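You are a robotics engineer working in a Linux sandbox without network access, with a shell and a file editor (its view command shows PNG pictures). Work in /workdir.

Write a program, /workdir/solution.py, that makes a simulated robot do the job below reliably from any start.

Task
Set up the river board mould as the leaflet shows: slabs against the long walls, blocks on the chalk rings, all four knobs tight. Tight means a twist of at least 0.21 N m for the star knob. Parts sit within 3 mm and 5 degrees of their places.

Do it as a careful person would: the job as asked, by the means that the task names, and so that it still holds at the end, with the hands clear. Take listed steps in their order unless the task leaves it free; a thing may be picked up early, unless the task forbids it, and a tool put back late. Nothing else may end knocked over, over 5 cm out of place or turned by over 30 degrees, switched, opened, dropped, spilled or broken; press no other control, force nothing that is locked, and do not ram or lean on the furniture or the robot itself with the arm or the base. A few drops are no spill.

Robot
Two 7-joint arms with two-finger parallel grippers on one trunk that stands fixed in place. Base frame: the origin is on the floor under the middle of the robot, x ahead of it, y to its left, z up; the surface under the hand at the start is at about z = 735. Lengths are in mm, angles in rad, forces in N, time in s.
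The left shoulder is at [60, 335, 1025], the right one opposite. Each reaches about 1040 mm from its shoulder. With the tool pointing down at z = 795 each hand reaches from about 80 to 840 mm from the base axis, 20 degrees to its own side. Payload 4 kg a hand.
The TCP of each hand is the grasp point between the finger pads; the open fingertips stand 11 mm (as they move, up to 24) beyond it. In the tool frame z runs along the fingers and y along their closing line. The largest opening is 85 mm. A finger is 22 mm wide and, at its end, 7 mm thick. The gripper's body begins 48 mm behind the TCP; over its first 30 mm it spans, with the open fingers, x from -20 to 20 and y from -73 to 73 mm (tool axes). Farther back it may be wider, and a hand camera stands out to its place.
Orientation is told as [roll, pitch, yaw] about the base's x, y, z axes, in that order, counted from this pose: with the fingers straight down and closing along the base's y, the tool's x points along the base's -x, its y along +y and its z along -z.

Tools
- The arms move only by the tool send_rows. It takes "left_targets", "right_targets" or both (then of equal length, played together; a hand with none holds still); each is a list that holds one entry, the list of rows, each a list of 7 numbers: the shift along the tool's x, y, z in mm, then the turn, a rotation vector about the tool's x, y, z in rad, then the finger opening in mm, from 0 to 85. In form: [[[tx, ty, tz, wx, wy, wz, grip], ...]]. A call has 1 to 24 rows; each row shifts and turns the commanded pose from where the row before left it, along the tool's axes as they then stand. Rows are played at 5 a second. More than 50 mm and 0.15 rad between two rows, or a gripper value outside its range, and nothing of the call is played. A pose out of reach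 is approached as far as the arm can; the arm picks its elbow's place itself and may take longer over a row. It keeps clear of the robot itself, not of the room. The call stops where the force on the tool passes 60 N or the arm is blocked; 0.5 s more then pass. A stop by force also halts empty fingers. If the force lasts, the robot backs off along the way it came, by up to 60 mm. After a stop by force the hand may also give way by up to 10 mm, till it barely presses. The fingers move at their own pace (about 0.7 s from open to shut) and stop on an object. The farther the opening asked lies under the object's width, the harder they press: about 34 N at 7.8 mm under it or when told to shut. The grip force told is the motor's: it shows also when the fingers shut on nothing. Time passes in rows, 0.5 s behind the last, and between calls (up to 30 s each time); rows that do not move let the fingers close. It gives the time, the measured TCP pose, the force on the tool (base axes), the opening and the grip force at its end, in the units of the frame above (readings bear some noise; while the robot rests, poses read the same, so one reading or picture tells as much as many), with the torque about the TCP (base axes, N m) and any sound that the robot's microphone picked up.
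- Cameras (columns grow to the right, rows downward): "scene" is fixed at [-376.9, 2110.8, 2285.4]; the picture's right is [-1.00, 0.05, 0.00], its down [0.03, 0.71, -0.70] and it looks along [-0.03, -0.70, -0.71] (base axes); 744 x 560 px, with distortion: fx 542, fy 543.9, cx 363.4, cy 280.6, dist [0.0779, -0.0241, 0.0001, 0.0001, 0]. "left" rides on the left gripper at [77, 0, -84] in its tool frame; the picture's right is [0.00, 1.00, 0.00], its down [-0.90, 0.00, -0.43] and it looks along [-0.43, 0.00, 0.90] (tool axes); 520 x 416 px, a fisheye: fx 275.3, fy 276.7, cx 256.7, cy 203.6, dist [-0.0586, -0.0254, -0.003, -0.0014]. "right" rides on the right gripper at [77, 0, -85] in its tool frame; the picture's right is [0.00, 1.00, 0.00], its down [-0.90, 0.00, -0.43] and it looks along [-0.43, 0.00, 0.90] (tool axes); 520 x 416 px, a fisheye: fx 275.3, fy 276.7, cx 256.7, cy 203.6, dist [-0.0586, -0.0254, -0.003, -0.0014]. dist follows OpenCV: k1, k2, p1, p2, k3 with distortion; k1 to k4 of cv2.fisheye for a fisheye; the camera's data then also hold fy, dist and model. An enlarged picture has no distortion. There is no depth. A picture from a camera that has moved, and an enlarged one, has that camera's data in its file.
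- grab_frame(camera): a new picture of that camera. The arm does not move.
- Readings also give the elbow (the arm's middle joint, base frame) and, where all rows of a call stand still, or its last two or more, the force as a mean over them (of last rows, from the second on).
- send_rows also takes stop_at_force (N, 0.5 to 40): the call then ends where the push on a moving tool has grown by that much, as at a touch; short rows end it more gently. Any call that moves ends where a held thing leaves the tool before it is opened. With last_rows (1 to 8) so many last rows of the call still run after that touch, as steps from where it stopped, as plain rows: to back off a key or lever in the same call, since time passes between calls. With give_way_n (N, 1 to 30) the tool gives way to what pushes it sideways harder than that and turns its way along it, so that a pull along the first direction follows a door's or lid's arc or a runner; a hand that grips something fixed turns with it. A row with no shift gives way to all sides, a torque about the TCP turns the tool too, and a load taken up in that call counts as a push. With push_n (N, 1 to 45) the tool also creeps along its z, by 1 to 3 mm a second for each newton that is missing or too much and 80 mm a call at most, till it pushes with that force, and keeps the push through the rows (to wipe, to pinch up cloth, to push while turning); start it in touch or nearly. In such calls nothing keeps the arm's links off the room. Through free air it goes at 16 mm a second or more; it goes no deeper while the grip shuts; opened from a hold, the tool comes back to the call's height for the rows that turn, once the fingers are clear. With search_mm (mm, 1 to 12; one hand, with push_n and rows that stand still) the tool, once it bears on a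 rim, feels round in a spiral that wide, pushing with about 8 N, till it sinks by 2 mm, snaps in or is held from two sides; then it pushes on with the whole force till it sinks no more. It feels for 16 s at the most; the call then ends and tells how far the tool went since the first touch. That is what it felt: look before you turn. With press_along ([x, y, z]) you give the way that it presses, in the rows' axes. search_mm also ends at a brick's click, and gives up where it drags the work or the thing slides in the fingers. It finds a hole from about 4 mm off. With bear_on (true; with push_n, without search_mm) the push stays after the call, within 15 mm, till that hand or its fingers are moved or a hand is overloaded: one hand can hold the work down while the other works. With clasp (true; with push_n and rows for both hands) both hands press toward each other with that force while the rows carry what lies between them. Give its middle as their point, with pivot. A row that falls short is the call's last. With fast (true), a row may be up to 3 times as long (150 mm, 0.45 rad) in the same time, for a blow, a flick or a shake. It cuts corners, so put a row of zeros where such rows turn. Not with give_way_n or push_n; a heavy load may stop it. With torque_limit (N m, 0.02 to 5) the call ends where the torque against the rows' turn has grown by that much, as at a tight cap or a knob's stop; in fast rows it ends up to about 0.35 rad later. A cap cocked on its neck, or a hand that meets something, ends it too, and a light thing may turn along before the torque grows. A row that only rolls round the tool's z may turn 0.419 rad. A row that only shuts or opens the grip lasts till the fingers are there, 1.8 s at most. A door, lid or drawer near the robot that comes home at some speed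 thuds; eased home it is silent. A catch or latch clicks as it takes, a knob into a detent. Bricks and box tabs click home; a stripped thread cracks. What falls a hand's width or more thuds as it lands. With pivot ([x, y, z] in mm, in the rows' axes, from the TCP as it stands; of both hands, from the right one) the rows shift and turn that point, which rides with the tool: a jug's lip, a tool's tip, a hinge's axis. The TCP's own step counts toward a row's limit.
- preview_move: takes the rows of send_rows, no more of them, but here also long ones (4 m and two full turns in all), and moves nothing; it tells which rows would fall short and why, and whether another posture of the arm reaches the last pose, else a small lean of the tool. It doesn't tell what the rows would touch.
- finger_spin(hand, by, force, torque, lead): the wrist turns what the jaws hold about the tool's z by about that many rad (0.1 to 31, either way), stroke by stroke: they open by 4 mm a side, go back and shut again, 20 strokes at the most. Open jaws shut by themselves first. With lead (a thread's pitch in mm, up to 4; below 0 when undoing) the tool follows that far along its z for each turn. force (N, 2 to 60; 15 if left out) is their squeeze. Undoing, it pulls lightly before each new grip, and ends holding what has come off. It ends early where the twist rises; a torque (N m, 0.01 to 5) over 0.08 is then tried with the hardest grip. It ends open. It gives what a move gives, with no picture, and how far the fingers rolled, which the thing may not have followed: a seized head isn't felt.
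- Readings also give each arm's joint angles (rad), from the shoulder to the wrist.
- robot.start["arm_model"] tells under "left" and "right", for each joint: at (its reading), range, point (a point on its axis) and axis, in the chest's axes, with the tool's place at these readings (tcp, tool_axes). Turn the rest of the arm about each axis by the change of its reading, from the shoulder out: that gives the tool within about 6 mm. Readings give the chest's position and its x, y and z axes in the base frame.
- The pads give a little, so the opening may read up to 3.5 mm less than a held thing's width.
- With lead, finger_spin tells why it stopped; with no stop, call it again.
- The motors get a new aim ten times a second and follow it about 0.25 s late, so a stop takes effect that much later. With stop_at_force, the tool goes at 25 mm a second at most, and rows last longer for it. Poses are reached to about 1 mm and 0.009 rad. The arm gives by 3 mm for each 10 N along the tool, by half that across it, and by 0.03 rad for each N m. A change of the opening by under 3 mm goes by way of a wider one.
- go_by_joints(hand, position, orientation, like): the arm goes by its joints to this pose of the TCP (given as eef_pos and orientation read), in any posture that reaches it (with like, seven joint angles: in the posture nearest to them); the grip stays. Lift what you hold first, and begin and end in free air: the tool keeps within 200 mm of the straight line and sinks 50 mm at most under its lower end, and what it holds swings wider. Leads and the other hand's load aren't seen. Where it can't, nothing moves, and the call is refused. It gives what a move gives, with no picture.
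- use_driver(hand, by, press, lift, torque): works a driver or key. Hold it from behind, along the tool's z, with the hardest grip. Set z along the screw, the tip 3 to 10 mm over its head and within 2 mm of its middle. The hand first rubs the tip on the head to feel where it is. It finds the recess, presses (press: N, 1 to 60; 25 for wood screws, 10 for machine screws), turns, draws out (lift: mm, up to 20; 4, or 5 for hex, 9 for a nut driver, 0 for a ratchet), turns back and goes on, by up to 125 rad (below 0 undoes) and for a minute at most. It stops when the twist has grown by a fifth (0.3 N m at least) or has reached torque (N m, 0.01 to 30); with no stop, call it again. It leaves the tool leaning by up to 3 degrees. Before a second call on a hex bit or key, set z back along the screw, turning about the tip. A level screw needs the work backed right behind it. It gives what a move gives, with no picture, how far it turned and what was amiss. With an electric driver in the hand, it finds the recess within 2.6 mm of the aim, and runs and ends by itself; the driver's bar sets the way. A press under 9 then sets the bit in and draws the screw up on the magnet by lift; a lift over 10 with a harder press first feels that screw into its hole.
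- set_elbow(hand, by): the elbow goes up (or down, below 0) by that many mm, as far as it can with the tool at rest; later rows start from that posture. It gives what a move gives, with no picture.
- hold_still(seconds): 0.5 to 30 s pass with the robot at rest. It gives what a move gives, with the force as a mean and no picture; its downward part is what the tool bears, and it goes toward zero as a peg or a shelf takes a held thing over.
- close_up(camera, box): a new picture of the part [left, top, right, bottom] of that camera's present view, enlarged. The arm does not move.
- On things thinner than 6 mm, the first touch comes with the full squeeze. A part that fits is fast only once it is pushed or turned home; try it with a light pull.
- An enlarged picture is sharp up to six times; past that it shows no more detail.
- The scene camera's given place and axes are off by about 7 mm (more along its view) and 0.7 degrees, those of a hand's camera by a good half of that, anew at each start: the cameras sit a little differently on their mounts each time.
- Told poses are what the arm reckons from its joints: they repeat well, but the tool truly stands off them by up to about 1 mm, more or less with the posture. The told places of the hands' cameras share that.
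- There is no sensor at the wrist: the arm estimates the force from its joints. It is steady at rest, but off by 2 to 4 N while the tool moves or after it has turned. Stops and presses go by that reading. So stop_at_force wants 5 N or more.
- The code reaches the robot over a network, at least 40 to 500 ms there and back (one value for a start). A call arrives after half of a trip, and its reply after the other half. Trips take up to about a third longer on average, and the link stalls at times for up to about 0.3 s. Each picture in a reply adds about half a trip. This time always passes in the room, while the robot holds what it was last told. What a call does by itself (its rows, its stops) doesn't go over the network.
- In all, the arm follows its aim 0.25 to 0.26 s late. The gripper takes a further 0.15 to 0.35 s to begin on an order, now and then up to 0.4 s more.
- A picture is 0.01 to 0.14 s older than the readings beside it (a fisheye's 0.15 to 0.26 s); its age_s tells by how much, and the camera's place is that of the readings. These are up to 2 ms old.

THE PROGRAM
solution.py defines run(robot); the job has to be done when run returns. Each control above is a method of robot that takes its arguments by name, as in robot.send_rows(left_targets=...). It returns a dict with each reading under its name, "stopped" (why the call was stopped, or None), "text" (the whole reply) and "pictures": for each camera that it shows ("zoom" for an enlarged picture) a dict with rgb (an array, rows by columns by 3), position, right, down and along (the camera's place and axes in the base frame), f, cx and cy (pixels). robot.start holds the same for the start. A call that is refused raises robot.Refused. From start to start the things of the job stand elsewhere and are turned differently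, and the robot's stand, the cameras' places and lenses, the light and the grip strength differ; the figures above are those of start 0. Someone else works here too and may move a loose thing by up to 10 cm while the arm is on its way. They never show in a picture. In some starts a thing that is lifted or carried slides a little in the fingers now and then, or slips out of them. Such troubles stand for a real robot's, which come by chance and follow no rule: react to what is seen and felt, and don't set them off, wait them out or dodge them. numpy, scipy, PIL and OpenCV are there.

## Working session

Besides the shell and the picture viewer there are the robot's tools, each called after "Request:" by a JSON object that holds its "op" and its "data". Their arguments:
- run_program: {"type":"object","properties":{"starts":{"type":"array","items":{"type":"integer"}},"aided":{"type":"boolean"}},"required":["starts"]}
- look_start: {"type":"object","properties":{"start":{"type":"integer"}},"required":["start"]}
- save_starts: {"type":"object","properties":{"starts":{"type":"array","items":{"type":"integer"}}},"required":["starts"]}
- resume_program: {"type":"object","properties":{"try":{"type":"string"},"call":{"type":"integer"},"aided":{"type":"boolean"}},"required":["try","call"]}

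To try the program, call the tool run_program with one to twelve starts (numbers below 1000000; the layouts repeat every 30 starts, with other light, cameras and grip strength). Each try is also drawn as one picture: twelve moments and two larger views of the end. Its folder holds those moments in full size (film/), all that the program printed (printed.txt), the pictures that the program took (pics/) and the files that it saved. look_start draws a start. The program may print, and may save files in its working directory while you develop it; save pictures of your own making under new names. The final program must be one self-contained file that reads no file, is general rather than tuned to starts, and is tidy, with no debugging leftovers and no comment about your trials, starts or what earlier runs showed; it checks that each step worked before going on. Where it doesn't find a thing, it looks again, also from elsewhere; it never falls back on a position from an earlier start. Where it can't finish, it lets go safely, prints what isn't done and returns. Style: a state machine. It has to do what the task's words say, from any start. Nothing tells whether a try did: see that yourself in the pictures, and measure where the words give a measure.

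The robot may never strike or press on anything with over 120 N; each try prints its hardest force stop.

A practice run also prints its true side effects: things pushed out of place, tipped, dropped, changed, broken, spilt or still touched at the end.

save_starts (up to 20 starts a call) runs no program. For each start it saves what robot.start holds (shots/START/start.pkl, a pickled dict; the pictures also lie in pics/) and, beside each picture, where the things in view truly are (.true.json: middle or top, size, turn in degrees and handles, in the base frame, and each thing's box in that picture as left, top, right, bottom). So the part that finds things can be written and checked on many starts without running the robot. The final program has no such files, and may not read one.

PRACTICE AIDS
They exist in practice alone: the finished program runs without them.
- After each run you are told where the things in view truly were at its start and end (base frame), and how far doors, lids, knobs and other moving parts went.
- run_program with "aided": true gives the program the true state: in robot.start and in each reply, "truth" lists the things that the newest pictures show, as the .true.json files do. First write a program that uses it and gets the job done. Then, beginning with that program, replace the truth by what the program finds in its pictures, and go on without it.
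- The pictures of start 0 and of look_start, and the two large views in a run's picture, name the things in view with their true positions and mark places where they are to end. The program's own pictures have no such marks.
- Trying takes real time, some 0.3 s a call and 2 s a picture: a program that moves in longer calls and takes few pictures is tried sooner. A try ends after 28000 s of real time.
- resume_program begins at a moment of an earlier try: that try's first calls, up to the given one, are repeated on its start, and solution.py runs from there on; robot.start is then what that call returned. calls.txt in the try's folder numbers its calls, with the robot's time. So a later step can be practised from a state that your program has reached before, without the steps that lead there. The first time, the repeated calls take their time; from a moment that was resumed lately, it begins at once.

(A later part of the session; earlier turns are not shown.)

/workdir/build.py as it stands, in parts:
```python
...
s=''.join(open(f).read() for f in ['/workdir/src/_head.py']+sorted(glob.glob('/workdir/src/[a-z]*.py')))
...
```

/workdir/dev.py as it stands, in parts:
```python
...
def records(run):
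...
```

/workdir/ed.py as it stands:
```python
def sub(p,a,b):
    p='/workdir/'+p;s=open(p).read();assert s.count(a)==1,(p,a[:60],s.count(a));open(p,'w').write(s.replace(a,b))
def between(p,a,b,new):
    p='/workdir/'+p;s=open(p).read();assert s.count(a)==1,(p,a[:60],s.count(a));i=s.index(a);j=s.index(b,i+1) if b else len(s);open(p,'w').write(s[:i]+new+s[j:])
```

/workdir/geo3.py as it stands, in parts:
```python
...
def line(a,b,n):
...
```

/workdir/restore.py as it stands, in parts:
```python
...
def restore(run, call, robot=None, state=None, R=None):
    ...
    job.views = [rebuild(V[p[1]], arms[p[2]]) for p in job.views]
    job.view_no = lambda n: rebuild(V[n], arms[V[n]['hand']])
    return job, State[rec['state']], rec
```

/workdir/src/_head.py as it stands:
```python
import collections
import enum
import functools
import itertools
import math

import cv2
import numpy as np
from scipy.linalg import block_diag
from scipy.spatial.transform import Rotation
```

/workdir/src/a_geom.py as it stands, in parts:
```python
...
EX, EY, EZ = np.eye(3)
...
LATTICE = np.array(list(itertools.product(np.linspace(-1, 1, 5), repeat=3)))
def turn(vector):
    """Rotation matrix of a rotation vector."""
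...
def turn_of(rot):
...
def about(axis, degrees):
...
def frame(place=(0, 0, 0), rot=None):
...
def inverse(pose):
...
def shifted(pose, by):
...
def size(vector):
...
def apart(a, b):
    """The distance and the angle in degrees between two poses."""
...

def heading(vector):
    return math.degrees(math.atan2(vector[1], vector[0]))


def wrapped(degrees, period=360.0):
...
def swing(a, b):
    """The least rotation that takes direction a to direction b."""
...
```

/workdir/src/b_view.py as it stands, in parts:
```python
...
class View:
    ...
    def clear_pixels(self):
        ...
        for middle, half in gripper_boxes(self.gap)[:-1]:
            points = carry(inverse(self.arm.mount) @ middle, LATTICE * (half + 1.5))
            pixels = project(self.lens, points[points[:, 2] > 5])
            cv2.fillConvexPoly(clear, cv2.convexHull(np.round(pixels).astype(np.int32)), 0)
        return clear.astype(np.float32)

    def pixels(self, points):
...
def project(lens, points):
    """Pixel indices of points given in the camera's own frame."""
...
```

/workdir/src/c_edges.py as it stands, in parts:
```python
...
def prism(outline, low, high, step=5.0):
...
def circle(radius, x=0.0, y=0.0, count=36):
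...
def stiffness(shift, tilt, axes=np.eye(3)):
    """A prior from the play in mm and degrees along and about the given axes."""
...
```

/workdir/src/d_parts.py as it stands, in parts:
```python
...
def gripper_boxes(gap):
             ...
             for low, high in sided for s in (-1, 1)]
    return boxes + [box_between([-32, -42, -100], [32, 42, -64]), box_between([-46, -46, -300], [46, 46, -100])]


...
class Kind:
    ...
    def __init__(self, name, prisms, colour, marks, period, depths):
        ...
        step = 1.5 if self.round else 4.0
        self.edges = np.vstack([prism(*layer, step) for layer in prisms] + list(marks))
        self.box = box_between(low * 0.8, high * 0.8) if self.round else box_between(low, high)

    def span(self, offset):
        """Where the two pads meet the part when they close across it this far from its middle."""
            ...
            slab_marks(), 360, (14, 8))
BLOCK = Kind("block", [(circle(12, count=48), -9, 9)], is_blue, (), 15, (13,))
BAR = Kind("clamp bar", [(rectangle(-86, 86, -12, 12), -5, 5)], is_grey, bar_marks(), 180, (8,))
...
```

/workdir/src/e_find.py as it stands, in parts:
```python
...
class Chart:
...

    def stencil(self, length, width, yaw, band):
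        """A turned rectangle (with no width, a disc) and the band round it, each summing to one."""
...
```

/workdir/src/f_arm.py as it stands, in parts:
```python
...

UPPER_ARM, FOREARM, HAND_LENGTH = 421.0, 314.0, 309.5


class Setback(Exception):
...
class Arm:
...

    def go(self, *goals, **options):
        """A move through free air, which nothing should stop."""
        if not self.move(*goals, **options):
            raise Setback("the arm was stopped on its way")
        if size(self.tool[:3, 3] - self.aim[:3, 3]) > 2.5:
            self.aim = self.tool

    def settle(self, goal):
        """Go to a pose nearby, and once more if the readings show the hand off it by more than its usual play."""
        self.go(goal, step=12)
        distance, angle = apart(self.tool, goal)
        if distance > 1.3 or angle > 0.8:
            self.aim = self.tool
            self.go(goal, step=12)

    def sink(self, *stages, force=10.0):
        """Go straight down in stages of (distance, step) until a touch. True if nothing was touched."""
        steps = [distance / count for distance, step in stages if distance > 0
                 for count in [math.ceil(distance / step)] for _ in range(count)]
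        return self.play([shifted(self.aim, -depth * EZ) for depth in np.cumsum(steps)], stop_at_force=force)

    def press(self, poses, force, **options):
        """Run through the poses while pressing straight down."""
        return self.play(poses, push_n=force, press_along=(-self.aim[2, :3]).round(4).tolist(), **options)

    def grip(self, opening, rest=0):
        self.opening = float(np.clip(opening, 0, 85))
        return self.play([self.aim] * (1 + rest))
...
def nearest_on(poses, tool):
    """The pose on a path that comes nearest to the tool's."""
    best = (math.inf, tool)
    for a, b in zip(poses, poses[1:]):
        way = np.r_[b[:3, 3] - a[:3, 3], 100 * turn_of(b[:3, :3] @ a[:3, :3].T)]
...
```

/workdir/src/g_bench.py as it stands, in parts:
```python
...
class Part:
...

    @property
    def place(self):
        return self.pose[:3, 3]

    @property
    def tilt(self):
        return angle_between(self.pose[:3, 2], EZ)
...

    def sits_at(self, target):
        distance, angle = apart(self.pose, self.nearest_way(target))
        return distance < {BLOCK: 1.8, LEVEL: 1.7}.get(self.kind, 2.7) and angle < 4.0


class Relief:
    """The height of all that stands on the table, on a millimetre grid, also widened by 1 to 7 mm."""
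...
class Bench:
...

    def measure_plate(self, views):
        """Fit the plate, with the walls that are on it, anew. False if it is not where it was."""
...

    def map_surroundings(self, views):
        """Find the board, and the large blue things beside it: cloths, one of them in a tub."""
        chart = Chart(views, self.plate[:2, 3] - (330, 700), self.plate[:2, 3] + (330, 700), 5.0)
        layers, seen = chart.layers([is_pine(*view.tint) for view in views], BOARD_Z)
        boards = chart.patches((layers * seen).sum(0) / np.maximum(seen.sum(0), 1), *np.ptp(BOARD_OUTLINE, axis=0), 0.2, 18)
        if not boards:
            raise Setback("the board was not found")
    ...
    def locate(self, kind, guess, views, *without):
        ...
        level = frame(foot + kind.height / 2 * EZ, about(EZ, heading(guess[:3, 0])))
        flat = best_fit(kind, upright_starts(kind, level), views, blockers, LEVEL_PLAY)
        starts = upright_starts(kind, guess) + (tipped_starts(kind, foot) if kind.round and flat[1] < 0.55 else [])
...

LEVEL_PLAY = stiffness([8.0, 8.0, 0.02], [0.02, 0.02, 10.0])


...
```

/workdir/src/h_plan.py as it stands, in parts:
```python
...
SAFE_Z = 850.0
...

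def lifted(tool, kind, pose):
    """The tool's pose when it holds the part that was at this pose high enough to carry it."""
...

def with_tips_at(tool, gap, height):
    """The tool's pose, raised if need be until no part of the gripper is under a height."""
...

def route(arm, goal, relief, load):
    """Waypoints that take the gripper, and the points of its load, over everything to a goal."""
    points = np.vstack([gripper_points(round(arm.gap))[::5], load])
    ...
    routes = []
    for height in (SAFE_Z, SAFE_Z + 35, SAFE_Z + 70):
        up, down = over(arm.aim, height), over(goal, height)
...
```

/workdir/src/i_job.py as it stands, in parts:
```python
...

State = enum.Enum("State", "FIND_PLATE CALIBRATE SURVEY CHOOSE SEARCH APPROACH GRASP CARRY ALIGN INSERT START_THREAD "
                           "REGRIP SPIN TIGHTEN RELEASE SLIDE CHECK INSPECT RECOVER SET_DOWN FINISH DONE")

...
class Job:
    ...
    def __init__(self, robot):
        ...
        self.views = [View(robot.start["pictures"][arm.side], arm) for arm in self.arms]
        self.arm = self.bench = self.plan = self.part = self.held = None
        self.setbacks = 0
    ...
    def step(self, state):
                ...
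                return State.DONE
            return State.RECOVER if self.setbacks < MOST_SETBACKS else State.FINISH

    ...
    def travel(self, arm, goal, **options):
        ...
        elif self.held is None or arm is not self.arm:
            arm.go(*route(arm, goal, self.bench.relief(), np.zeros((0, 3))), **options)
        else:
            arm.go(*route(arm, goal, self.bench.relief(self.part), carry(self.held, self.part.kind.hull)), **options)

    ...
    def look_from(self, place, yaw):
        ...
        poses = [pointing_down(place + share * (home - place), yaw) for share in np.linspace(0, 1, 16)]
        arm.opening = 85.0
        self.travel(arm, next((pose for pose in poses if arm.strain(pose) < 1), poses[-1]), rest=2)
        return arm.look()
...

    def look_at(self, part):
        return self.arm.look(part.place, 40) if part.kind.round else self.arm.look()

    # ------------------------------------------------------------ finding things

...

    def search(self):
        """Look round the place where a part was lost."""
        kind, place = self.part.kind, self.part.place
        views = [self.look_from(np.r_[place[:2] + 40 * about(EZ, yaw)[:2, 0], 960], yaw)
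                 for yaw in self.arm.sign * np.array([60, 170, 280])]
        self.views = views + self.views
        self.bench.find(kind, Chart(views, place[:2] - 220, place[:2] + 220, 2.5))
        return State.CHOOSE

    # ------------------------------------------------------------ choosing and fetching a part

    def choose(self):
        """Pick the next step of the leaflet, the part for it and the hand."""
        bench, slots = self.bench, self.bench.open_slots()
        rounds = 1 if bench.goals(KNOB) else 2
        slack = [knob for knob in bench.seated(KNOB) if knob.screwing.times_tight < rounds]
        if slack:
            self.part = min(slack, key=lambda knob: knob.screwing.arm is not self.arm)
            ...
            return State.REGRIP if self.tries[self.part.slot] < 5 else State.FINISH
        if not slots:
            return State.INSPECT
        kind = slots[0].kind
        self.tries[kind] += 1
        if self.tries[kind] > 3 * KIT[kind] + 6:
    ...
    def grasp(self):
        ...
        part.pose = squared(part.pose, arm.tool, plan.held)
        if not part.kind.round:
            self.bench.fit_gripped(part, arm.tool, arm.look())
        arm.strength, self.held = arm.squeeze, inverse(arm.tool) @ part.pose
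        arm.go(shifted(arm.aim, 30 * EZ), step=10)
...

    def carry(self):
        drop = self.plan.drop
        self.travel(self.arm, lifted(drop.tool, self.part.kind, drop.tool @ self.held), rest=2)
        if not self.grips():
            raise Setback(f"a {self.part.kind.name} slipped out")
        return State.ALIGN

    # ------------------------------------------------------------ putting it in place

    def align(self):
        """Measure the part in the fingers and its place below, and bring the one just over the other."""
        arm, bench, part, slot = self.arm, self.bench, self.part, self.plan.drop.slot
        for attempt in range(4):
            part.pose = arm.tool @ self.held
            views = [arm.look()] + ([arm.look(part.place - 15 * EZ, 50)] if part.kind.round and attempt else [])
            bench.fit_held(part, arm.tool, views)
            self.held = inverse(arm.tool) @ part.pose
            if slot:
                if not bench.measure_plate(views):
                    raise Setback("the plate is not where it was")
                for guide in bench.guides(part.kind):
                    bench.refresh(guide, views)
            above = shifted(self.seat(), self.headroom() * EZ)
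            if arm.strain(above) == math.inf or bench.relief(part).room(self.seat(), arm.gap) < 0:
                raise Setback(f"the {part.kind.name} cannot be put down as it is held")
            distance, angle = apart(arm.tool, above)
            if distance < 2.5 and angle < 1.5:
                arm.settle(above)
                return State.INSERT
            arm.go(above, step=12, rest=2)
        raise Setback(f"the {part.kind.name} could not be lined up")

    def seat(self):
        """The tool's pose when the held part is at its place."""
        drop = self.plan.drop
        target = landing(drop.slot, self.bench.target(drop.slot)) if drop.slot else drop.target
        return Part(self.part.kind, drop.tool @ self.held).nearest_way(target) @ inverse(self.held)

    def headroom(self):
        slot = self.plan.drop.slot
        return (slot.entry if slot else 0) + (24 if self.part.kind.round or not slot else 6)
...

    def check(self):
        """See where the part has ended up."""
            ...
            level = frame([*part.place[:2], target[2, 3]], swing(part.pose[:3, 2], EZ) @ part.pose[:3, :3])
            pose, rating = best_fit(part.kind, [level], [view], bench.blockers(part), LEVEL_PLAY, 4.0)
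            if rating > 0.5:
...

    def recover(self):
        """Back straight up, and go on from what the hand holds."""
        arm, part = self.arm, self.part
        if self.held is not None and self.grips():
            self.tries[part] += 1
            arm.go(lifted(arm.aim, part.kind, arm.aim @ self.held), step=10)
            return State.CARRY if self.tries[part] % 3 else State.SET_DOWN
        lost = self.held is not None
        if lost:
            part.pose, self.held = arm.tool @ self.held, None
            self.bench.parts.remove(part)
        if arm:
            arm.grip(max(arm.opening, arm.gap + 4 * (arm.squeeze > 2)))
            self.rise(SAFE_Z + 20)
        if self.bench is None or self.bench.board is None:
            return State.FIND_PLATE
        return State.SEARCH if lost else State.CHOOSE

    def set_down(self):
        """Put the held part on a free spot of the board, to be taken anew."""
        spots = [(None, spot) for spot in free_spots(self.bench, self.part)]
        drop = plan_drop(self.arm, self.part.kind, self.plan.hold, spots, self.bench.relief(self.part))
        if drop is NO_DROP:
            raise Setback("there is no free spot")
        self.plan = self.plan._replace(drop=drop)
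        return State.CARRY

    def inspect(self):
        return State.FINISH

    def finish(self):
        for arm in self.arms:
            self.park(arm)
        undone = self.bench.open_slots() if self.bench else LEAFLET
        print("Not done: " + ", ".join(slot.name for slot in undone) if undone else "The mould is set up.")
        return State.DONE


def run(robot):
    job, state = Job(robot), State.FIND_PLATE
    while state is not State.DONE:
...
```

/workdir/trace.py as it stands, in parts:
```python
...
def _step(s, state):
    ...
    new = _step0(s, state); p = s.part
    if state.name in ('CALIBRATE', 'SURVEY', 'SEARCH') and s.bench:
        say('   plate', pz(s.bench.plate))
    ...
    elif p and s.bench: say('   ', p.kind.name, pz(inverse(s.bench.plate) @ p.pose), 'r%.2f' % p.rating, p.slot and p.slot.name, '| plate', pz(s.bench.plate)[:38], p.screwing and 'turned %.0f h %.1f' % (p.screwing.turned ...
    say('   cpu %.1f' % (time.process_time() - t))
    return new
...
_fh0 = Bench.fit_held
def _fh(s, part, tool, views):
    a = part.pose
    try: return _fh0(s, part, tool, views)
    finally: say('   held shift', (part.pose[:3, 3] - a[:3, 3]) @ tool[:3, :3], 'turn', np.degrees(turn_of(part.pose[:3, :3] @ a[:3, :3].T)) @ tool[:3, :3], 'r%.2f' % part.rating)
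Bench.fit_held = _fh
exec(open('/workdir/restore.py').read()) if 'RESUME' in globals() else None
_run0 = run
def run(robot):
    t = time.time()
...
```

View /workdir/pics/a.png

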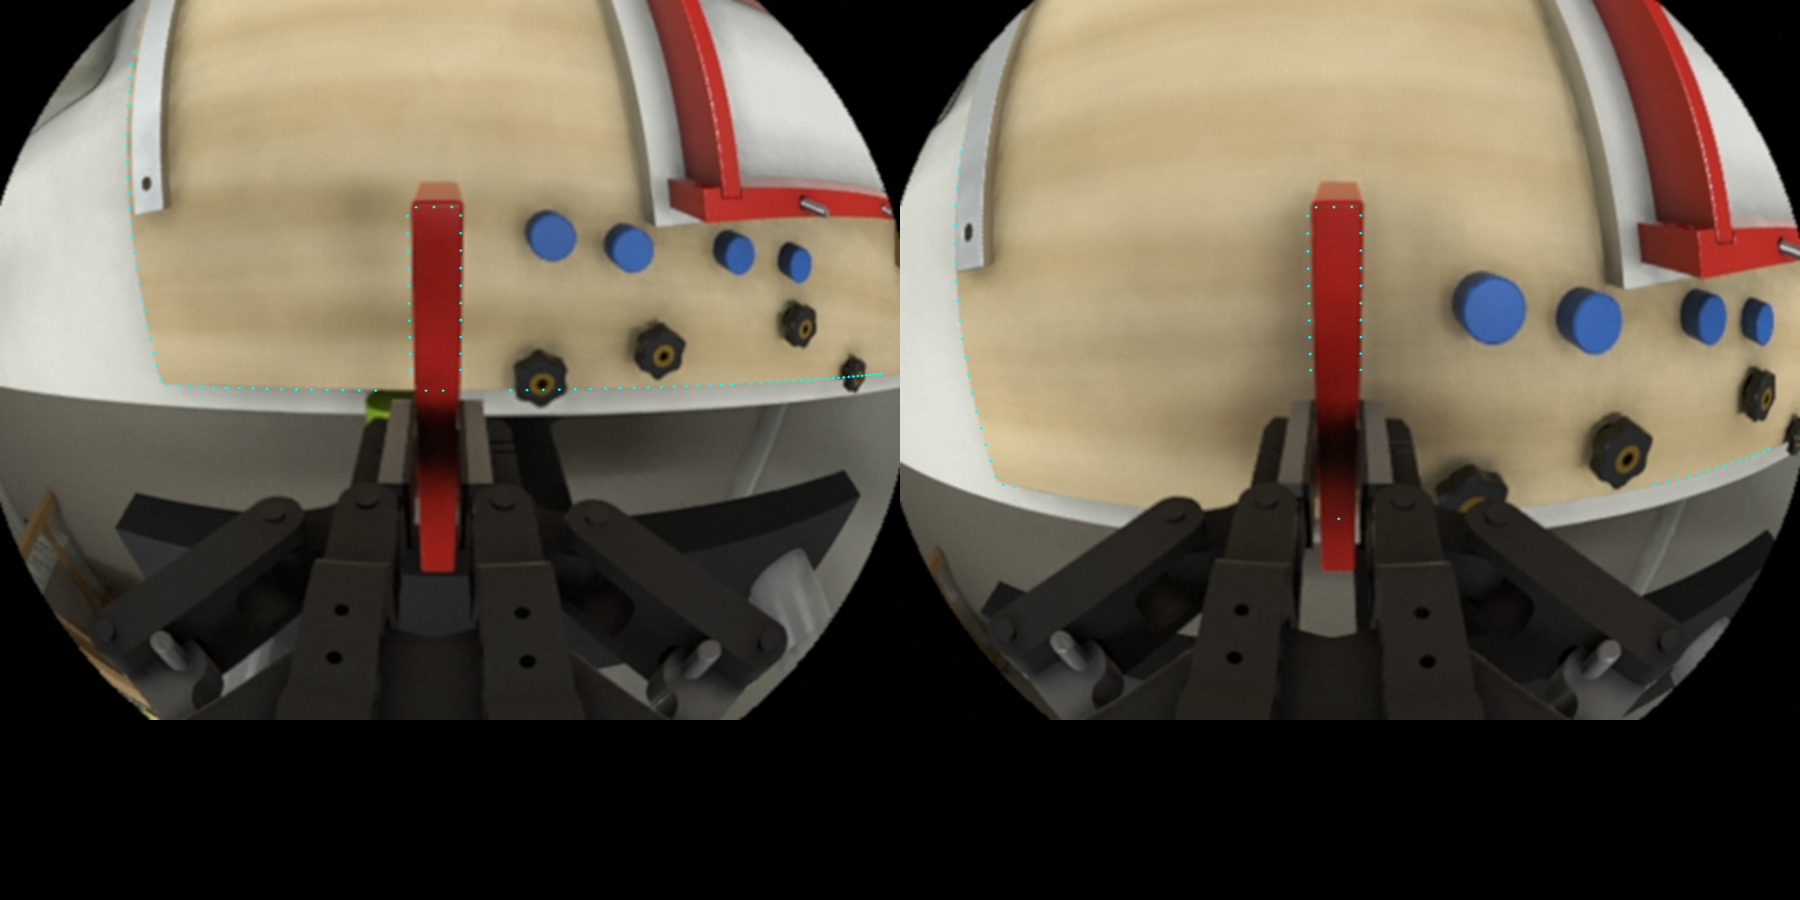

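```bash
cd /workdir; python - <<'E'
from dev import *
run='016_start0';R=records(run)
job,state,rec=restore(run,106,state='CARRY',R=R)
job2,_,_=restore(run,122,state='INSERT',R=R)
ims=[]
def wire(v,pose,edges,k=3):
    im=cv2.resize(np.array(v.log['cam']['rgb']),None,fx=k,fy=k,interpolation=cv2.INTER_CUBIC)
    im=(255*(im/255)**.6).astype(np.uint8)
    m=cv2.resize(v.clear,None,fx=k,fy=k,interpolation=cv2.INTER_NEAREST)<.5
    im[m]=(im[m]*.6+np.array([0,0,100])).astype(np.uint8)
    for u in (v.pixels(carry(pose,SHORT_WALL.edges[:,:3]))+.5)*k-.5: cv2.circle(im,tuple(np.round(u).astype(int).tolist()),1,(0,255,255),-1)
    for u in (v.pixels(carry(pose,edges[:,:3]))+.5)*k-.5: cv2.circle(im,tuple(np.round(u).astype(int).tolist()),2,(255,255,0),-1)
    return im[200:1200,500:1050]
for n,j in ((40,job),(45,job2)):
    v=job.view_no(n);ims.append(wire(v,v.tool@j.held,j.part.look))
from PIL import Image
Image.fromarray(np.hstack(ims)).save('pics/a.png')
E
```

```text
(no output)
```

View /workdir/pics/a.png

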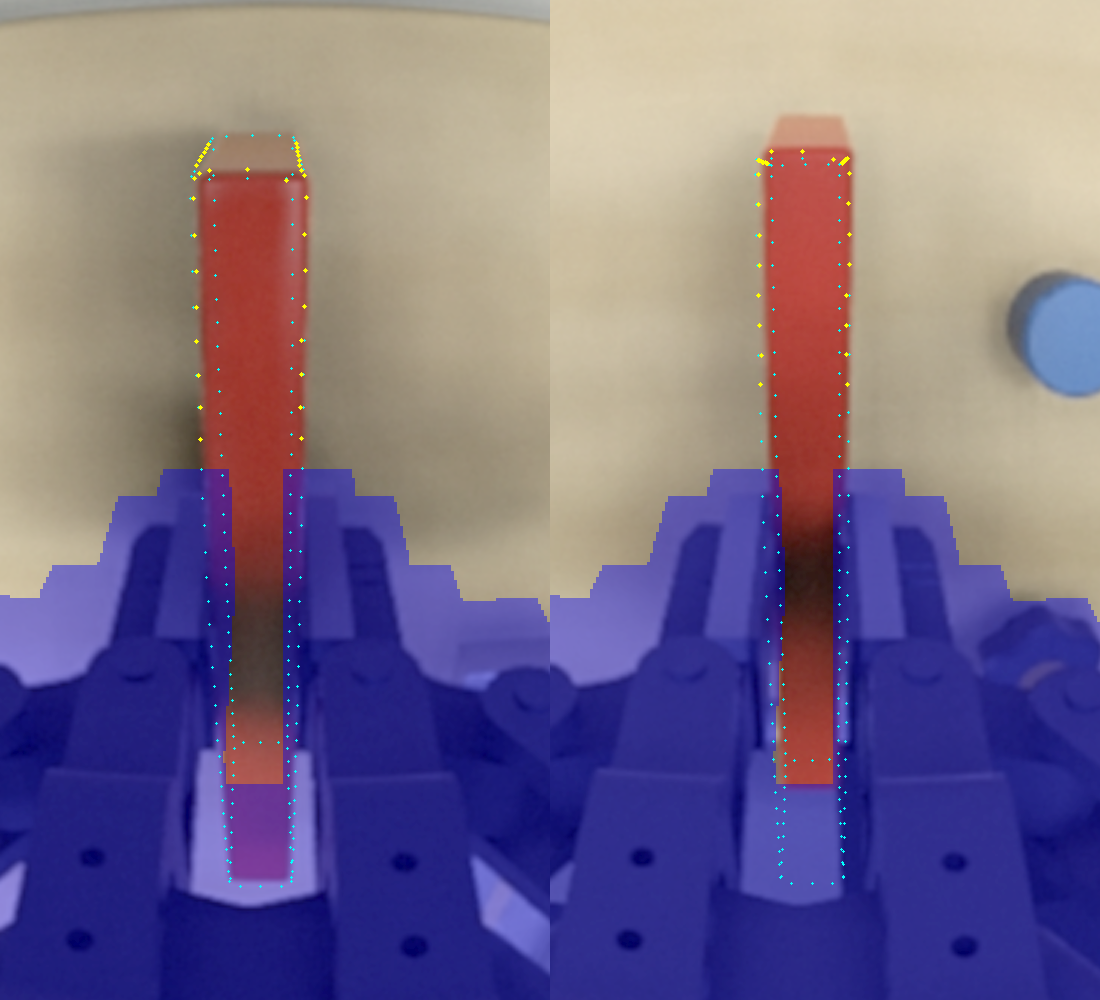

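```bash
cd /workdir; python - <<'E'
from ed import *
sub('src/b_view.py','''            points = carry(inverse(self.arm.mount) @ middle, LATTICE * (half + 1.5))
            pixels = project(self.lens, points[points[:, 2] > 5])
            cv2.fillConvexPoly(clear, cv2.convexHull(np.round(pixels).astype(np.int32)), 0)
''','''            corners = carry(inverse(self.arm.mount) @ middle, LATTICE * (half + 1.5))
            for y in (-0.75, -0.25, 0.25, 0.75):
                pixels = project(self.lens, corners[(np.abs(LATTICE[:, 1] - y) < 0.3) & (corners[:, 2] > 5)])
                cv2.fillConvexPoly(clear, cv2.convexHull(np.round(pixels).astype(np.int32)), 0)
''')
sub('src/d_parts.py','[32, 42, -64]','[32, 42, -60.5]')
E
cat > t20.py <<'E'
from dev import *
body=prism(grooved_outline(),-20,20,4.0)
x,y,z=body[:,:3].T
w=body.copy(); w[:,17]=np.where((np.abs(body[:,3])<.5)&(z>19.9),3,1)
for run in sys.argv[1:]:
    R=records(run);J=[l for l in R if l['kind']=='job']
    print(run)
    for l,m in zip(J,J[1:]):
        if l['state'] in('CHECK','ALIGN'):
            job,_,_=restore(run,m['call'],state=m['state'],R=R)
            if job.part.kind is SLAB: break
            if job.part.kind is LONG_WALL and l['state']=='ALIGN': continue
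            if l['call']>125: break
            v=job.view_no(m['views']-1);b=job.bench;s=''
            for wall in b.seated(LONG_WALL):
                s+=' | '+wall.slot.name[:4]
                for e in (LONG_WALL.edges,body,w):
                    p,q=fit_pose(e,wall.pose,[v],(2.5,1.5,1,1),stiffness([3,3,.02],[.02,.02,2]),b.blockers(wall))
                    s+=' (%.1f %.1f)'%tuple(p[:2,3])
            print(l['state'],job.part.kind.name[:5],v.number,v.arm.side[0],'yaw %4.0f'%heading(-v.tool[:3,0]),'y %.0f'%v.tool[1,3],s)
E
python t20.py 016_start5 016_start1 016_start13
```

```text
016_start5
CHECK long  28 l yaw  -90 y -3  | near (463.1 -4.8) (463.2 -3.5) (463.2 -3.5)
CHECK long  33 l yaw   90 y -3  | far  (598.1 -2.3) (598.1 -3.3) (598.1 -3.2) | near (462.8 -2.8) (462.8 -2.7) (462.8 -2.7)
ALIGN short 37 l yaw -179 y 104  | far  (597.8 -4.0) (597.8 -4.0) (597.8 -4.0) | near (462.6 -4.6) (462.6 -4.6) (462.6 -4.7)
ALIGN short 39 l yaw -180 y 104  | far  (598.0 -3.9) (598.0 -3.8) (598.0 -3.7) | near (462.6 -4.4) (462.6 -4.4) (462.6 -4.5)
ALIGN short 41 l yaw -180 y 104  | far  (598.5 -4.3) (598.5 -4.0) (598.5 -4.0) | near (462.5 -4.5) (462.5 -4.5) (462.5 -4.5)
CHECK short 42 l yaw -180 y 104  | far  (598.1 -4.0) (598.1 -4.0) (598.1 -4.0) | near (462.0 -4.9) (462.0 -4.9) (462.0 -4.8)
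ALIGN short 46 l yaw -180 y -112  | far  (598.6 -4.3) (598.6 -4.5) (598.6 -4.6) | near (462.7 -4.3) (462.7 -4.3) (462.7 -4.0)
016_start1
CHECK long  28 l yaw  -90 y -8  | near (460.9 -5.9) (460.9 -5.0) (460.9 -5.0)
CHECK long  33 l yaw   90 y -4  | far  (597.4 -5.5) (597.5 -5.3) (597.5 -5.3) | near (460.9 -3.8) (461.0 -3.8) (461.0 -3.9)
ALIGN short 37 l yaw  179 y 102  | far  (596.4 -5.9) (596.4 -5.9) (596.4 -6.0) | near (459.9 -5.7) (460.0 -5.8) (460.0 -5.9)
ALIGN short 39 l yaw -180 y 103  | far  (596.2 -4.8) (596.2 -4.5) (596.2 -4.5) | near (459.6 -4.7) (459.6 -4.9) (459.6 -4.9)
CHECK short 40 l yaw -180 y 103  | far  (596.2 -4.8) (596.2 -4.8) (596.2 -4.8) | near (459.8 -3.9) (459.8 -3.9) (459.8 -3.9)
ALIGN short 44 l yaw -180 y -113  | far  (597.4 -5.1) (597.4 -5.2) (597.4 -5.2) | near (461.4 -3.7) (461.4 -3.8) (461.4 -3.7)
CHECK short 45 l yaw  180 y -113  | far  (598.1 -5.3) (598.5 -5.1) (598.5 -5.1) | near (461.3 -4.0) (461.3 -3.8) (461.3 -3.9)
016_start13
CHECK long  28 l yaw  -90 y 46  | near (461.6 44.7) (461.6 44.6) (461.6 44.7)
CHECK long  33 l yaw   90 y 42  | far  (597.8 44.9) (597.8 44.9) (597.8 45.0) | near (461.9 45.9) (462.0 45.8) (462.0 45.8)
ALIGN short 37 l yaw  180 y 154  | far  (597.2 45.0) (597.1 45.0) (597.1 45.0) | near (461.7 45.3) (461.7 45.3) (461.7 45.4)
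CHECK short 38 l yaw  180 y 154  | far  (597.4 45.1) (597.4 45.1) (597.4 45.1) | near (461.6 45.4) (461.6 45.4) (461.6 45.4)
ALIGN short 42 l yaw  179 y -62  | far  (598.0 44.8) (597.9 44.6) (597.9 44.6) | near (462.4 43.6) (462.4 43.6) (462.4 43.4)
CHECK short 43 l yaw  180 y -63  | far  (598.0 44.5) (598.0 44.5) (598.0 44.5) | near (462.5 44.6) (462.5 44.6) (462.6 44.9)
```

```bash
cd /workdir; python - <<'E'
from ed import *
# geometry
sub('src/a_geom.py','''def heading(vector):''','''def part_way(a, b, share):
    return frame(a[:3, 3] + share * (b[:3, 3] - a[:3, 3]), turn(share * turn_of(b[:3, :3] @ a[:3, :3].T)) @ a[:3, :3])


def heading(vector):''')
# parts
sub('src/d_parts.py','''        self.edges = np.vstack([prism(*layer, step) for layer in prisms] + list(marks))
''','''        self.body = np.vstack([prism(*layer, step) for layer in prisms])
        self.edges = np.vstack([self.body, *marks])
''')
sub('src/d_parts.py','''    def span(self, offset):''','''    @property
    def seated_edges(self):
        """The edges to go by in the mould, where studs stand in the holes of the long walls."""
        return self.body if self is LONG_WALL else self.edges

    def span(self, offset):''')
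sub('src/d_parts.py','''[(circle(12, count=48), -9, 9)], is_blue''','''[(circle(11.7, count=48), -8.7, 8.7)], is_blue''') if 0 else None
# arm
between('src/f_arm.py','    def go(self, *goals','    def press(self','''    def go(self, *goals, **options):
        """A move through free air, which nothing should stop. The readings then take the drift out of the aim."""
        if not self.move(*goals, **options):
            raise Setback("the arm was stopped on its way")
        self.aim = part_way(self.aim, self.tool, 1.0 if apart(self.aim, self.tool)[0] > 2.0 else 0.4)

    def settle(self, goal):
        """Go to a pose nearby, and once more if the readings show the hand off it by more than its usual play."""
        self.go(goal, step=12)
        distance, angle = apart(self.tool, goal)
        if distance > 1.0 or angle > 0.5:
            self.go(goal, step=12)

    def sink(self, bottom, *stages):
        """Go down on the line through a pose, in stages of (height above it, step), until a touch. True if none came."""
        heights = [self.aim[2, 3] - bottom[2, 3]]
        for height, step in stages:
            heights += list(np.linspace(heights[-1], height, max(0, math.ceil((heights[-1] - height) / step)) + 1)[1:])
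        return self.play([shifted(bottom, height * EZ) for height in heights[1:]], stop_at_force=TOUCH)

    def wriggle(self, bottom, high, low, radius=1.4):
        """Go down between two heights above a pose in small circles, so that a held part finds its guides."""
        angles = np.arange(21) * np.pi / 4
        offsets = np.c_[radius * np.cos(angles), radius * np.sin(angles), np.linspace(high, low, len(angles))]
        return self.play([shifted(bottom, offset) for offset in [*offsets, low * EZ]], stop_at_force=TOUCH + 4)

''')
sub('src/f_arm.py','421.0, 314.0, 309.5\n','421.0, 314.0, 309.5\nTOUCH = 10.0\n')
between('src/f_arm.py','    best = (math.inf, tool)\n',None,'''    poses_near = []
    for a, b in zip(poses, poses[1:]):
        way, gone = (np.r_[to[:3, 3] - a[:3, 3], 100 * turn_of(to[:3, :3] @ a[:3, :3].T)] for to in (b, tool))
        share = np.clip(gone @ way / (way @ way + 1e-9), 0, 1)
        poses_near.append((size(gone - share * way), part_way(a, b, share)))
    return min(poses_near, key=lambda entry: entry[0])[1]


''')
# bench
between('src/g_bench.py','    def measure_plate(self','    def map_surroundings','''    def mould_edges(self):
        return np.vstack([plate_edges()] + [moved_edges(wall.kind.body, inverse(self.plate) @ wall.pose, 0.3)
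                                            for wall in self.seated(LONG_WALL)])

    def measure_plate(self, views):
        """Fit the plate, with the walls that are on it, anew. False if it is not where it was."""
        near, far = (fit_pose(self.mould_edges(), self.plate, views, reaches, level_play(play), self.blockers())
                     for play, reaches in ((1.5, (2.0, 1.5, 1.0)), (8.0, (8, 6, 4, 2.5, 1.5, 1.0))))
        pose, quality = far if far[1] > near[1] + 0.05 else near
        if quality > 0.35:
            self.move_plate(pose)
        return quality > 0.35

    def find_plate_again(self, views):
        """Look for the plate, with all that is on it, where it covers the board. False if it was not found."""
        chart = Chart(views, self.plate[:2, 3] - 330, self.plate[:2, 3] + 330, 5.0)
        yaw, starts = heading(self.plate[:3, 0]), [self.plate]
        for _, xy, along in chart.patches(1 - chart.share(is_pine, PLATE_Z), *np.ptp(PLATE_OUTLINE, axis=0), 0.1, 18)[:3]:
            middle = frame([*xy, PLATE_Z], about(EZ, yaw + wrapped(along - yaw, 180)))
            starts += [middle @ frame(shift - PLATE_MIDDLE) for shift in itertools.product((-12, 0, 12), (-30, -15, 0, 15, 30), [0])]
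        pose, quality = slide_onto(self.mould_edges(), starts, views, 12)
        if quality > 0.35:
            self.move_plate(pose)
        return quality > 0.35 and self.measure_plate(views)

    def refresh(self, part, views):
        """Fit a part anew that lies in the mould and has hardly moved. False if it does not show there."""
        pose, quality = fit_pose(part.kind.seated_edges, part.pose, views, (2.5, 1.5, 1.0), level_play(1.5), self.blockers(part))
        if quality > 0.35:
            part.pose = pose
        return quality > 0.35

    def fit_gripped(self, part, tool, view):
        """Fit a part on which the pads have just shut, and keep how its edges show, to tell later if it has slid."""
        blockers, part.look = self.blockers(part), None
        prior = stiffness([1 if part.kind.round else 0.3, 2, 0.1], [1, 0.1, 8 if part.kind is KNOB else 1.5], tool[:3, :3])
        pose, rating = best_fit(part.kind, [part.pose], [view], blockers, prior, 3.0)
        if rating > 0.5:
            part.pose, part.look = pose, edges_as_seen(part.kind.edges, pose, view, blockers)
            part.look[:, 17] *= 1 + 3 * (part.look[:, 3:6] @ pose[:3, :3].T @ tool[:3, 1]) ** 2

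    def fit_held(self, part, tool, view):
        """Fit a part between the pads. They can let it slide, and swing about their line. True if it has."""
        blockers, axes = self.blockers(part), tool[:3, :3]
        steady = best_fit(part.kind, [part.pose], [view], blockers, stiffness([0.4, 1, 0.15], [0.5, 0.15, 0.7], axes), 2.5, part.look)
        starts = [tool @ frame([0, 0, drop], about(EY, swung)) @ inverse(tool) @ part.pose
                  for drop, swung in itertools.product((0, 5, 11), (0, -6, 6, -14, 14))]
        slid = best_fit(part.kind, starts, [view], blockers, stiffness([3, 1, 5], [0.5, 8, 0.7], axes), 4.0, part.look)
        distance, angle = apart(steady[0], slid[0])
        clearly = slid[1] > steady[1] + 0.08 and (distance > 1.5 or angle > (4 if part.kind.round else 1.5))
        part.pose, part.rating = slid if clearly else steady
        return clearly or part.rating < 0.5

''')
sub('src/g_bench.py','''        layers, seen = chart.layers([is_pine(*view.tint) for view in views], BOARD_Z)
        boards = chart.patches((layers * seen).sum(0) / np.maximum(seen.sum(0), 1), *np.ptp(BOARD_OUTLINE, axis=0), 0.2, 18)
''','''        boards = chart.patches(chart.share(is_pine, BOARD_Z), *np.ptp(BOARD_OUTLINE, axis=0), 0.2, 18)
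''')
sub('src/e_find.py','''    def stencil(self''','''    def share(self, colour, z):
        """The share of the pictures that show this colour at the level z."""
        layers, seen = self.layers([colour(*view.tint) for view in self.views], z)
        return (layers * seen).sum(0) / np.maximum(seen.sum(0), 1)

    def stencil(self''')
sub('src/g_bench.py','''LEVEL_PLAY = stiffness([8.0, 8.0, 0.02], [0.02, 0.02, 10.0])
''','''def level_play(shift, turned=None):
    """The prior for something that lies level and may have shifted and turned by so many mm and degrees."""
    return stiffness([shift, shift, 0.02], [0.02, 0.02, turned or shift / 2])
''')
sub('src/g_bench.py','views, blockers, LEVEL_PLAY)','views, blockers, level_play(8, 10))')
sub('src/g_bench.py','{BLOCK: 1.8, LEVEL: 1.7}','{BLOCK: 1.5, LEVEL: 1.7}')
# plan
between('src/h_plan.py','def lifted(','def with_tips_at','''def carrying_height(kind):
    """How high a part's underside is carried, so that it clears the studs even after a slide and a swing."""
    return SAFE_Z + 8 + 0.16 * kind.length


def lifted(tool, kind, pose):
    """The tool's pose when it holds the part that was at this pose high enough to carry it."""
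    return shifted(tool, max(0.0, carrying_height(kind) - carry(pose, kind.hull)[:, 2].min()) * EZ)


''')
sub('src/h_plan.py','def route(arm, goal, relief, load):\n    """Waypoints that take the gripper, and the points of its load, over everything to a goal."""',
 'def route(arm, goal, relief, lowest=SAFE_Z, load=np.zeros((0, 3))):\n    """Waypoints that take the gripper, and the points of its load, over everything to a goal."""')
sub('src/h_plan.py','(SAFE_Z, SAFE_Z + 35, SAFE_Z + 70)','(lowest, lowest + 35, lowest + 70)')
# job
J='src/i_job.py'
sub(J,'''"FIND_PLATE CALIBRATE SURVEY CHOOSE SEARCH APPROACH GRASP CARRY ALIGN INSERT START_THREAD "
                           "REGRIP SPIN TIGHTEN RELEASE SLIDE CHECK INSPECT RECOVER SET_DOWN FINISH DONE")''',
'''"FIND_PLATE CALIBRATE SURVEY SEARCH FIND_MOULD CHOOSE APPROACH GRASP CARRY ALIGN INSERT "
                           "RELEASE CHECK SLIDE START_THREAD REGRIP SPIN TIGHTEN INSPECT RECOVER PUT_ASIDE SET_DOWN "
                           "FINISH DONE")''')
sub(J,'''            return State.RECOVER if self.setbacks < MOST_SETBACKS else State.FINISH''','''            return State.RECOVER if self.setbacks < MOST_SETBACKS + 4 else State.FINISH''')
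sub(J,'''self.bench.relief(), np.zeros((0, 3))), **options)''','''self.bench.relief()), **options)''')
sub(J,'''            arm.go(*route(arm, goal, self.bench.relief(self.part), carry(self.held, self.part.kind.hull)), **options)''',
'''            kind = self.part.kind
            arm.go(*route(arm, goal, self.bench.relief(self.part), carrying_height(kind), carry(self.held, kind.hull)), **options)''')
sub(J,'''        arm.opening = 85.0
        self.travel(arm, next(''','''        if self.held is None:
            arm.opening = 85.0
        self.travel(arm, next(''')
between(J,'    def look_at(self','    # ------------------------------------------------------------ finding things','''    def look_round(self, place, height=960):
        return [self.look_from(np.r_[place[:2] + 40 * about(EZ, yaw)[:2, 0], height], yaw)
                for yaw in self.arm.sign * np.array([60, 170, 280])]

    def look_at(self, part):
        return self.arm.look(part.place, 40) if part.kind.round else self.arm.look()

''')
between(J,'    def search(self','    # ------------------------------------------------------------ choosing','''    def search(self):
        """Look round the place where a part was lost."""
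        kind, place = self.part.kind, self.part.place
        views = self.look_round(place)
        self.views = views + self.views
        self.bench.find(kind, Chart(views, place[:2] - 220, place[:2] + 220, 2.5))
        return State.CHOOSE

    def find_mould(self):
        """Look for the mould after it has been moved."""
        self.tries["mould"] += 1
        views = self.look_round(carry(self.bench.plate, PLATE_MIDDLE), 990)
        if self.tries["mould"] > 6 or not self.bench.find_plate_again(views):
            raise Setback("the mould was not found again")
        return State.CHOOSE if self.held is None else State.CARRY

''')
sub(J,'''        bench, slots = self.bench, self.bench.open_slots()
''','''        bench, slots = self.bench, self.bench.open_slots()
        if self.setbacks >= MOST_SETBACKS:
            return State.FINISH
''')
sub(J,'''        if not slots:
            return State.INSPECT
        kind = slots[0].kind
''','''        if (not slots or slots[0].kind is BAR and not bench.seated(BAR)) and self.inspected != len(slots):
            return State.INSPECT
        if not slots:
            return State.FINISH
        kind, self.inspected = slots[0].kind, None
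''')
sub(J,'self.arm = self.bench = self.plan = self.part = self.held = None','self.arm = self.bench = self.plan = self.part = self.held = self.inspected = None')
sub(J,'''        if not part.kind.round:
            self.bench.fit_gripped(part, arm.tool, arm.look())
''','''        if plan.drop.slot:
            self.bench.fit_gripped(part, arm.tool, self.look_at(part))
''')
between(J,'    def carry(self','    def check(self','''    def carry(self):
        seat = self.seat()
        self.travel(self.arm, lifted(seat, self.part.kind, seat @ self.held), rest=2)
        if not self.grips():
            raise Setback(f"a {self.part.kind.name} slipped out")
        return State.ALIGN if self.plan.drop.slot else State.SET_DOWN

    def seat(self):
        """The tool's pose when the held part is at its place."""
        drop = self.plan.drop
        if drop.slot is None:
            return drop.tool
        target = landing(drop.slot, self.bench.target(drop.slot))
        return Part(self.part.kind, drop.tool @ self.plan.held).nearest_way(target) @ inverse(self.held)

    # ------------------------------------------------------------ putting it in place

    def align(self):
        """Measure the part in the fingers and its place below, and bring the one just over the other."""
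        arm, bench, part, slot = self.arm, self.bench, self.part, self.plan.drop.slot
        for _ in range(4):
            part.pose = arm.tool @ self.held
            views = [arm.look()] + ([arm.look(part.place - 8 * EZ, 45)] if part.kind.round else [])
            if bench.fit_held(part, arm.tool, views[-1]) and self.tries[part, "slid"] < 3:
                self.tries[part, "slid"] += 1
                return State.PUT_ASIDE
            self.held = inverse(arm.tool) @ part.pose
            if not bench.measure_plate(views):
                return State.FIND_MOULD
            for guide in bench.guides(part.kind):
                bench.refresh(guide, views)
            above = shifted(self.seat(), (slot.entry + (20 if part.kind.round else 7)) * EZ)
            if arm.strain(above) == math.inf or bench.relief(part).room(self.seat(), arm.gap) < 0:
                raise Setback(f"the {part.kind.name} cannot be put down as it is held")
            distance, angle = apart(arm.tool, above)
            if distance < 2.5 and angle < 1.5:
                arm.settle(above)
                return State.INSERT
            arm.go(above, step=12, rest=2)
        raise Setback(f"the {part.kind.name} could not be lined up")

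    def insert(self):
        """Lower the part, slowly where it enters its guides and where it lands."""
        arm, kind, entry, seat = self.arm, self.part.kind, self.plan.drop.slot.entry, self.seat()
        if kind is KNOB:
            arm.sink(seat, (entry + 3, 5), (entry - 3, 2))
            if abs(arm.tool[2, 3] - seat[2, 3] - entry) > 4:
                raise Setback("the knob did not meet its stud")
            return State.START_THREAD
        entered = arm.sink(seat, (entry + 3, 5)) and (not entry or arm.wriggle(seat, entry + 2, max(entry - 4, 0)))
        if entered:
            arm.sink(seat, (4, 5), (-2, 2))
        if arm.tool[2, 3] - seat[2, 3] > 3 or not self.grips():
            raise Setback(f"the {kind.name} did not go down")
        self.part.pose = arm.tool @ self.held
        return State.RELEASE

    def release(self):
        self.held = None
        self.arm.grip(self.plan.drop.opening)
        self.rise(max(SAFE_Z, top_of(self.part) + 15))
        return State.CHECK

''')
sub(J,'[level], [view], bench.blockers(part), LEVEL_PLAY, 4.0)','[level], [view], bench.blockers(part), level_play(8, 10), 4.0, part.kind.seated_edges)')
sub(J,'''        if not bench.measure_plate(views):
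            raise Setback("the plate is not where it was")
        seat = bench.target(knob.slot)''','''        if not bench.measure_plate(views):
            raise MouldMoved("the mould is not where it was")
        seat = bench.target(knob.slot)''') if 0 else None
between(J,'    def recover(self','def run(robot)','''    def recover(self):
        """Back straight up, and go on from what the hand holds."""
        arm, part = self.arm, self.part
        if self.held is not None and self.grips():
            self.tries[part] += 1
            arm.go(lifted(arm.aim, part.kind, arm.aim @ self.held), step=10)
            return State.CARRY if self.tries[part] % 2 and self.plan.drop.slot else State.PUT_ASIDE
        lost = self.held is not None
        if lost:
            part.pose, self.held = arm.tool @ self.held, None
            self.bench.parts.remove(part)
        if arm:
            arm.grip(max(arm.opening, arm.gap + 4 * (arm.squeeze > 2)))
            self.rise(SAFE_Z + 20)
        if self.bench is None or self.bench.board is None:
            return State.FIND_PLATE
        return State.SEARCH if lost else State.CHOOSE

    def put_aside(self):
        """Choose a free spot of the board for the held part, so that it can be taken anew."""
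        spots = [(None, spot) for spot in free_spots(self.bench, self.part, 8)
                 if self.plan.drop.slot or apart(spot, self.plan.drop.target)[0] > 20]
        drop = plan_drop(self.arm, self.part.kind, self.plan.hold, spots, self.bench.relief(self.part))
        if drop is NO_DROP:
            raise Setback("there is no free spot")
        self.plan = self.plan._replace(drop=drop)
        return State.CARRY

    def set_down(self):
        """Put the part on its free spot by touch, however it may have slid, and press it level."""
        arm, part, drop = self.arm, self.part, self.plan.drop
        arm.sink(drop.tool, (25, 5), (-2, 3))
        arm.press([arm.aim] * 3, TOUCH)
        if arm.tool[2, 3] - drop.tool[2, 3] > part.kind.depths[0] + 3 or not self.grips():
            raise Setback(f"the {part.kind.name} did not come to stand")
        part.pose, part.moved_aside = drop.tool @ self.plan.held, True
        return State.RELEASE

    def inspect(self):
        """Look the mould over before the bars go on, and at the end. What is off its place counts as loose again."""
        bench = self.bench
        views = self.look_round(carry(bench.plate, PLATE_MIDDLE), 915)
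        if not bench.measure_plate(views):
            return State.FIND_MOULD
        for part in bench.seated(LEVEL) if bench.seated(BAR) else bench.seated(SLAB) + bench.seated(BLOCK):
            if not (bench.refresh(part, views) and part.sits_at(bench.target(part.slot), 0.4)):
                part.slot = None
        self.inspected = len(bench.open_slots())
        return State.CHOOSE

    def finish(self):
        """Let go of whatever is still held where it touches down, take the hands away and tell what is left."""
        undone = [slot.name for slot in (self.bench.open_slots() if self.bench else LEAFLET)]
        undone += [f"tightening the {knob.slot.name}" for knob in (self.bench.seated(KNOB) if self.bench else [])
                   if not knob.screwing.times_tight]
        print("Not done: " + ", ".join(undone) if undone else "The mould is set up.")
        if self.held is not None:
            self.arm.sink(self.arm.aim, (TABLE_Z - self.arm.aim[2, 3], 4))
            self.release()
        for arm in self.arms:
            self.park(arm)
        return State.DONE


''')
between('src/g_bench.py','    def sits_at(self','class Relief','''    def sits_at(self, target, leeway=0.0):
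        distance, angle = apart(self.pose, self.nearest_way(target))
        return distance < {BLOCK: 1.5, LEVEL: 1.7}.get(self.kind, 2.5) + leeway and angle < 4.0


''')
sub('trace.py','''def _fh(s, part, tool, views):
    a = part.pose
    try: return _fh0(s, part, tool, views)
    finally: say('   held shift',''','''def _fh(s, part, tool, views):
    a = part.pose; r = _fh0(s, part, tool, views)
    try: return r
    finally: say('   held', 'SLID' if r else '', 'shift',''')
sub('trace.py',"('CALIBRATE', 'SURVEY', 'SEARCH')","('CALIBRATE', 'SURVEY', 'SEARCH', 'FIND_MOULD')")
sub('trace.py',"    say('   cpu %.1f'","    if state.name == 'INSPECT':\n        for q in s.bench.parts: say('   seen', q.kind.name, (inverse(s.bench.plate) @ q.pose)[:3, 3], q.slot and q.slot.name)\n    say('   cpu %.1f'")
sub('restore.py',"    job.view_no =","    job.__dict__.setdefault('inspected', None)\n    job.view_no =")
E
python build.py trace.py
cat > t21.py <<'E'
from dev import *
import time
_b=best_fit;L=[]
def best_fit(*a,**k):
    r=_b(*a,**k);L.append(r);return r
for run in sys.argv[1:]:
    R=records(run);J=[l for l in R if l['kind']=='job'];print(run);held=None
    for l,m in zip(J,J[1:]):
        if l['call']>260:break
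        if l['state']=='GRASP' and m['state']=='CARRY':
            job,_,_=restore(run,m['call'],state='CARRY',R=R);part=job.part
            if part.kind.round: held=None;continue
            v=job.view_no(m['views']-1);part.pose=v.tool@job.held;job.bench.fit_gripped(part,v.tool,v);held=inverse(v.tool)@part.pose;look=part.look
        if l['state']=='ALIGN' and held is not None:
            job,_,_=restore(run,l['call'],state='ALIGN',R=R);part=job.part;part.look=look
            for n in range(l['views'],m['views']):
                v=job.view_no(n);a=part.pose=v.tool@held;t=time.time();r=job.bench.fit_held(part,v.tool,v);T=v.tool[:3,:3];p=L[-1][0]
                print(n,part.kind.name[:5],'SLID' if r else '    ','%.2f %.2f'%(L[-2][1],L[-1][1]),(p[:3,3]-a[:3,3])@T,np.degrees(turn_of(p[:3,:3]@a[:3,:3].T))@T,'%.1fs'%(time.time()-t))
            if n>48 and '_start0' in run:break
E
python t21.py 016_start5 016_start0 016_start1 016_start13
```

```text
2071 lines
016_start5Traceback (most recent call last):
  File "/workdir/t21.py", line 17, in <module>
    v=job.view_no(n);a=part.pose=v.tool@held;t=time.time();r=job.bench.fit_held(part,v.tool,v);T=v.tool[:3,:3];p=L[-1][0]
                                                                                                                 ~^^^^
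IndexError: list index out of range
```

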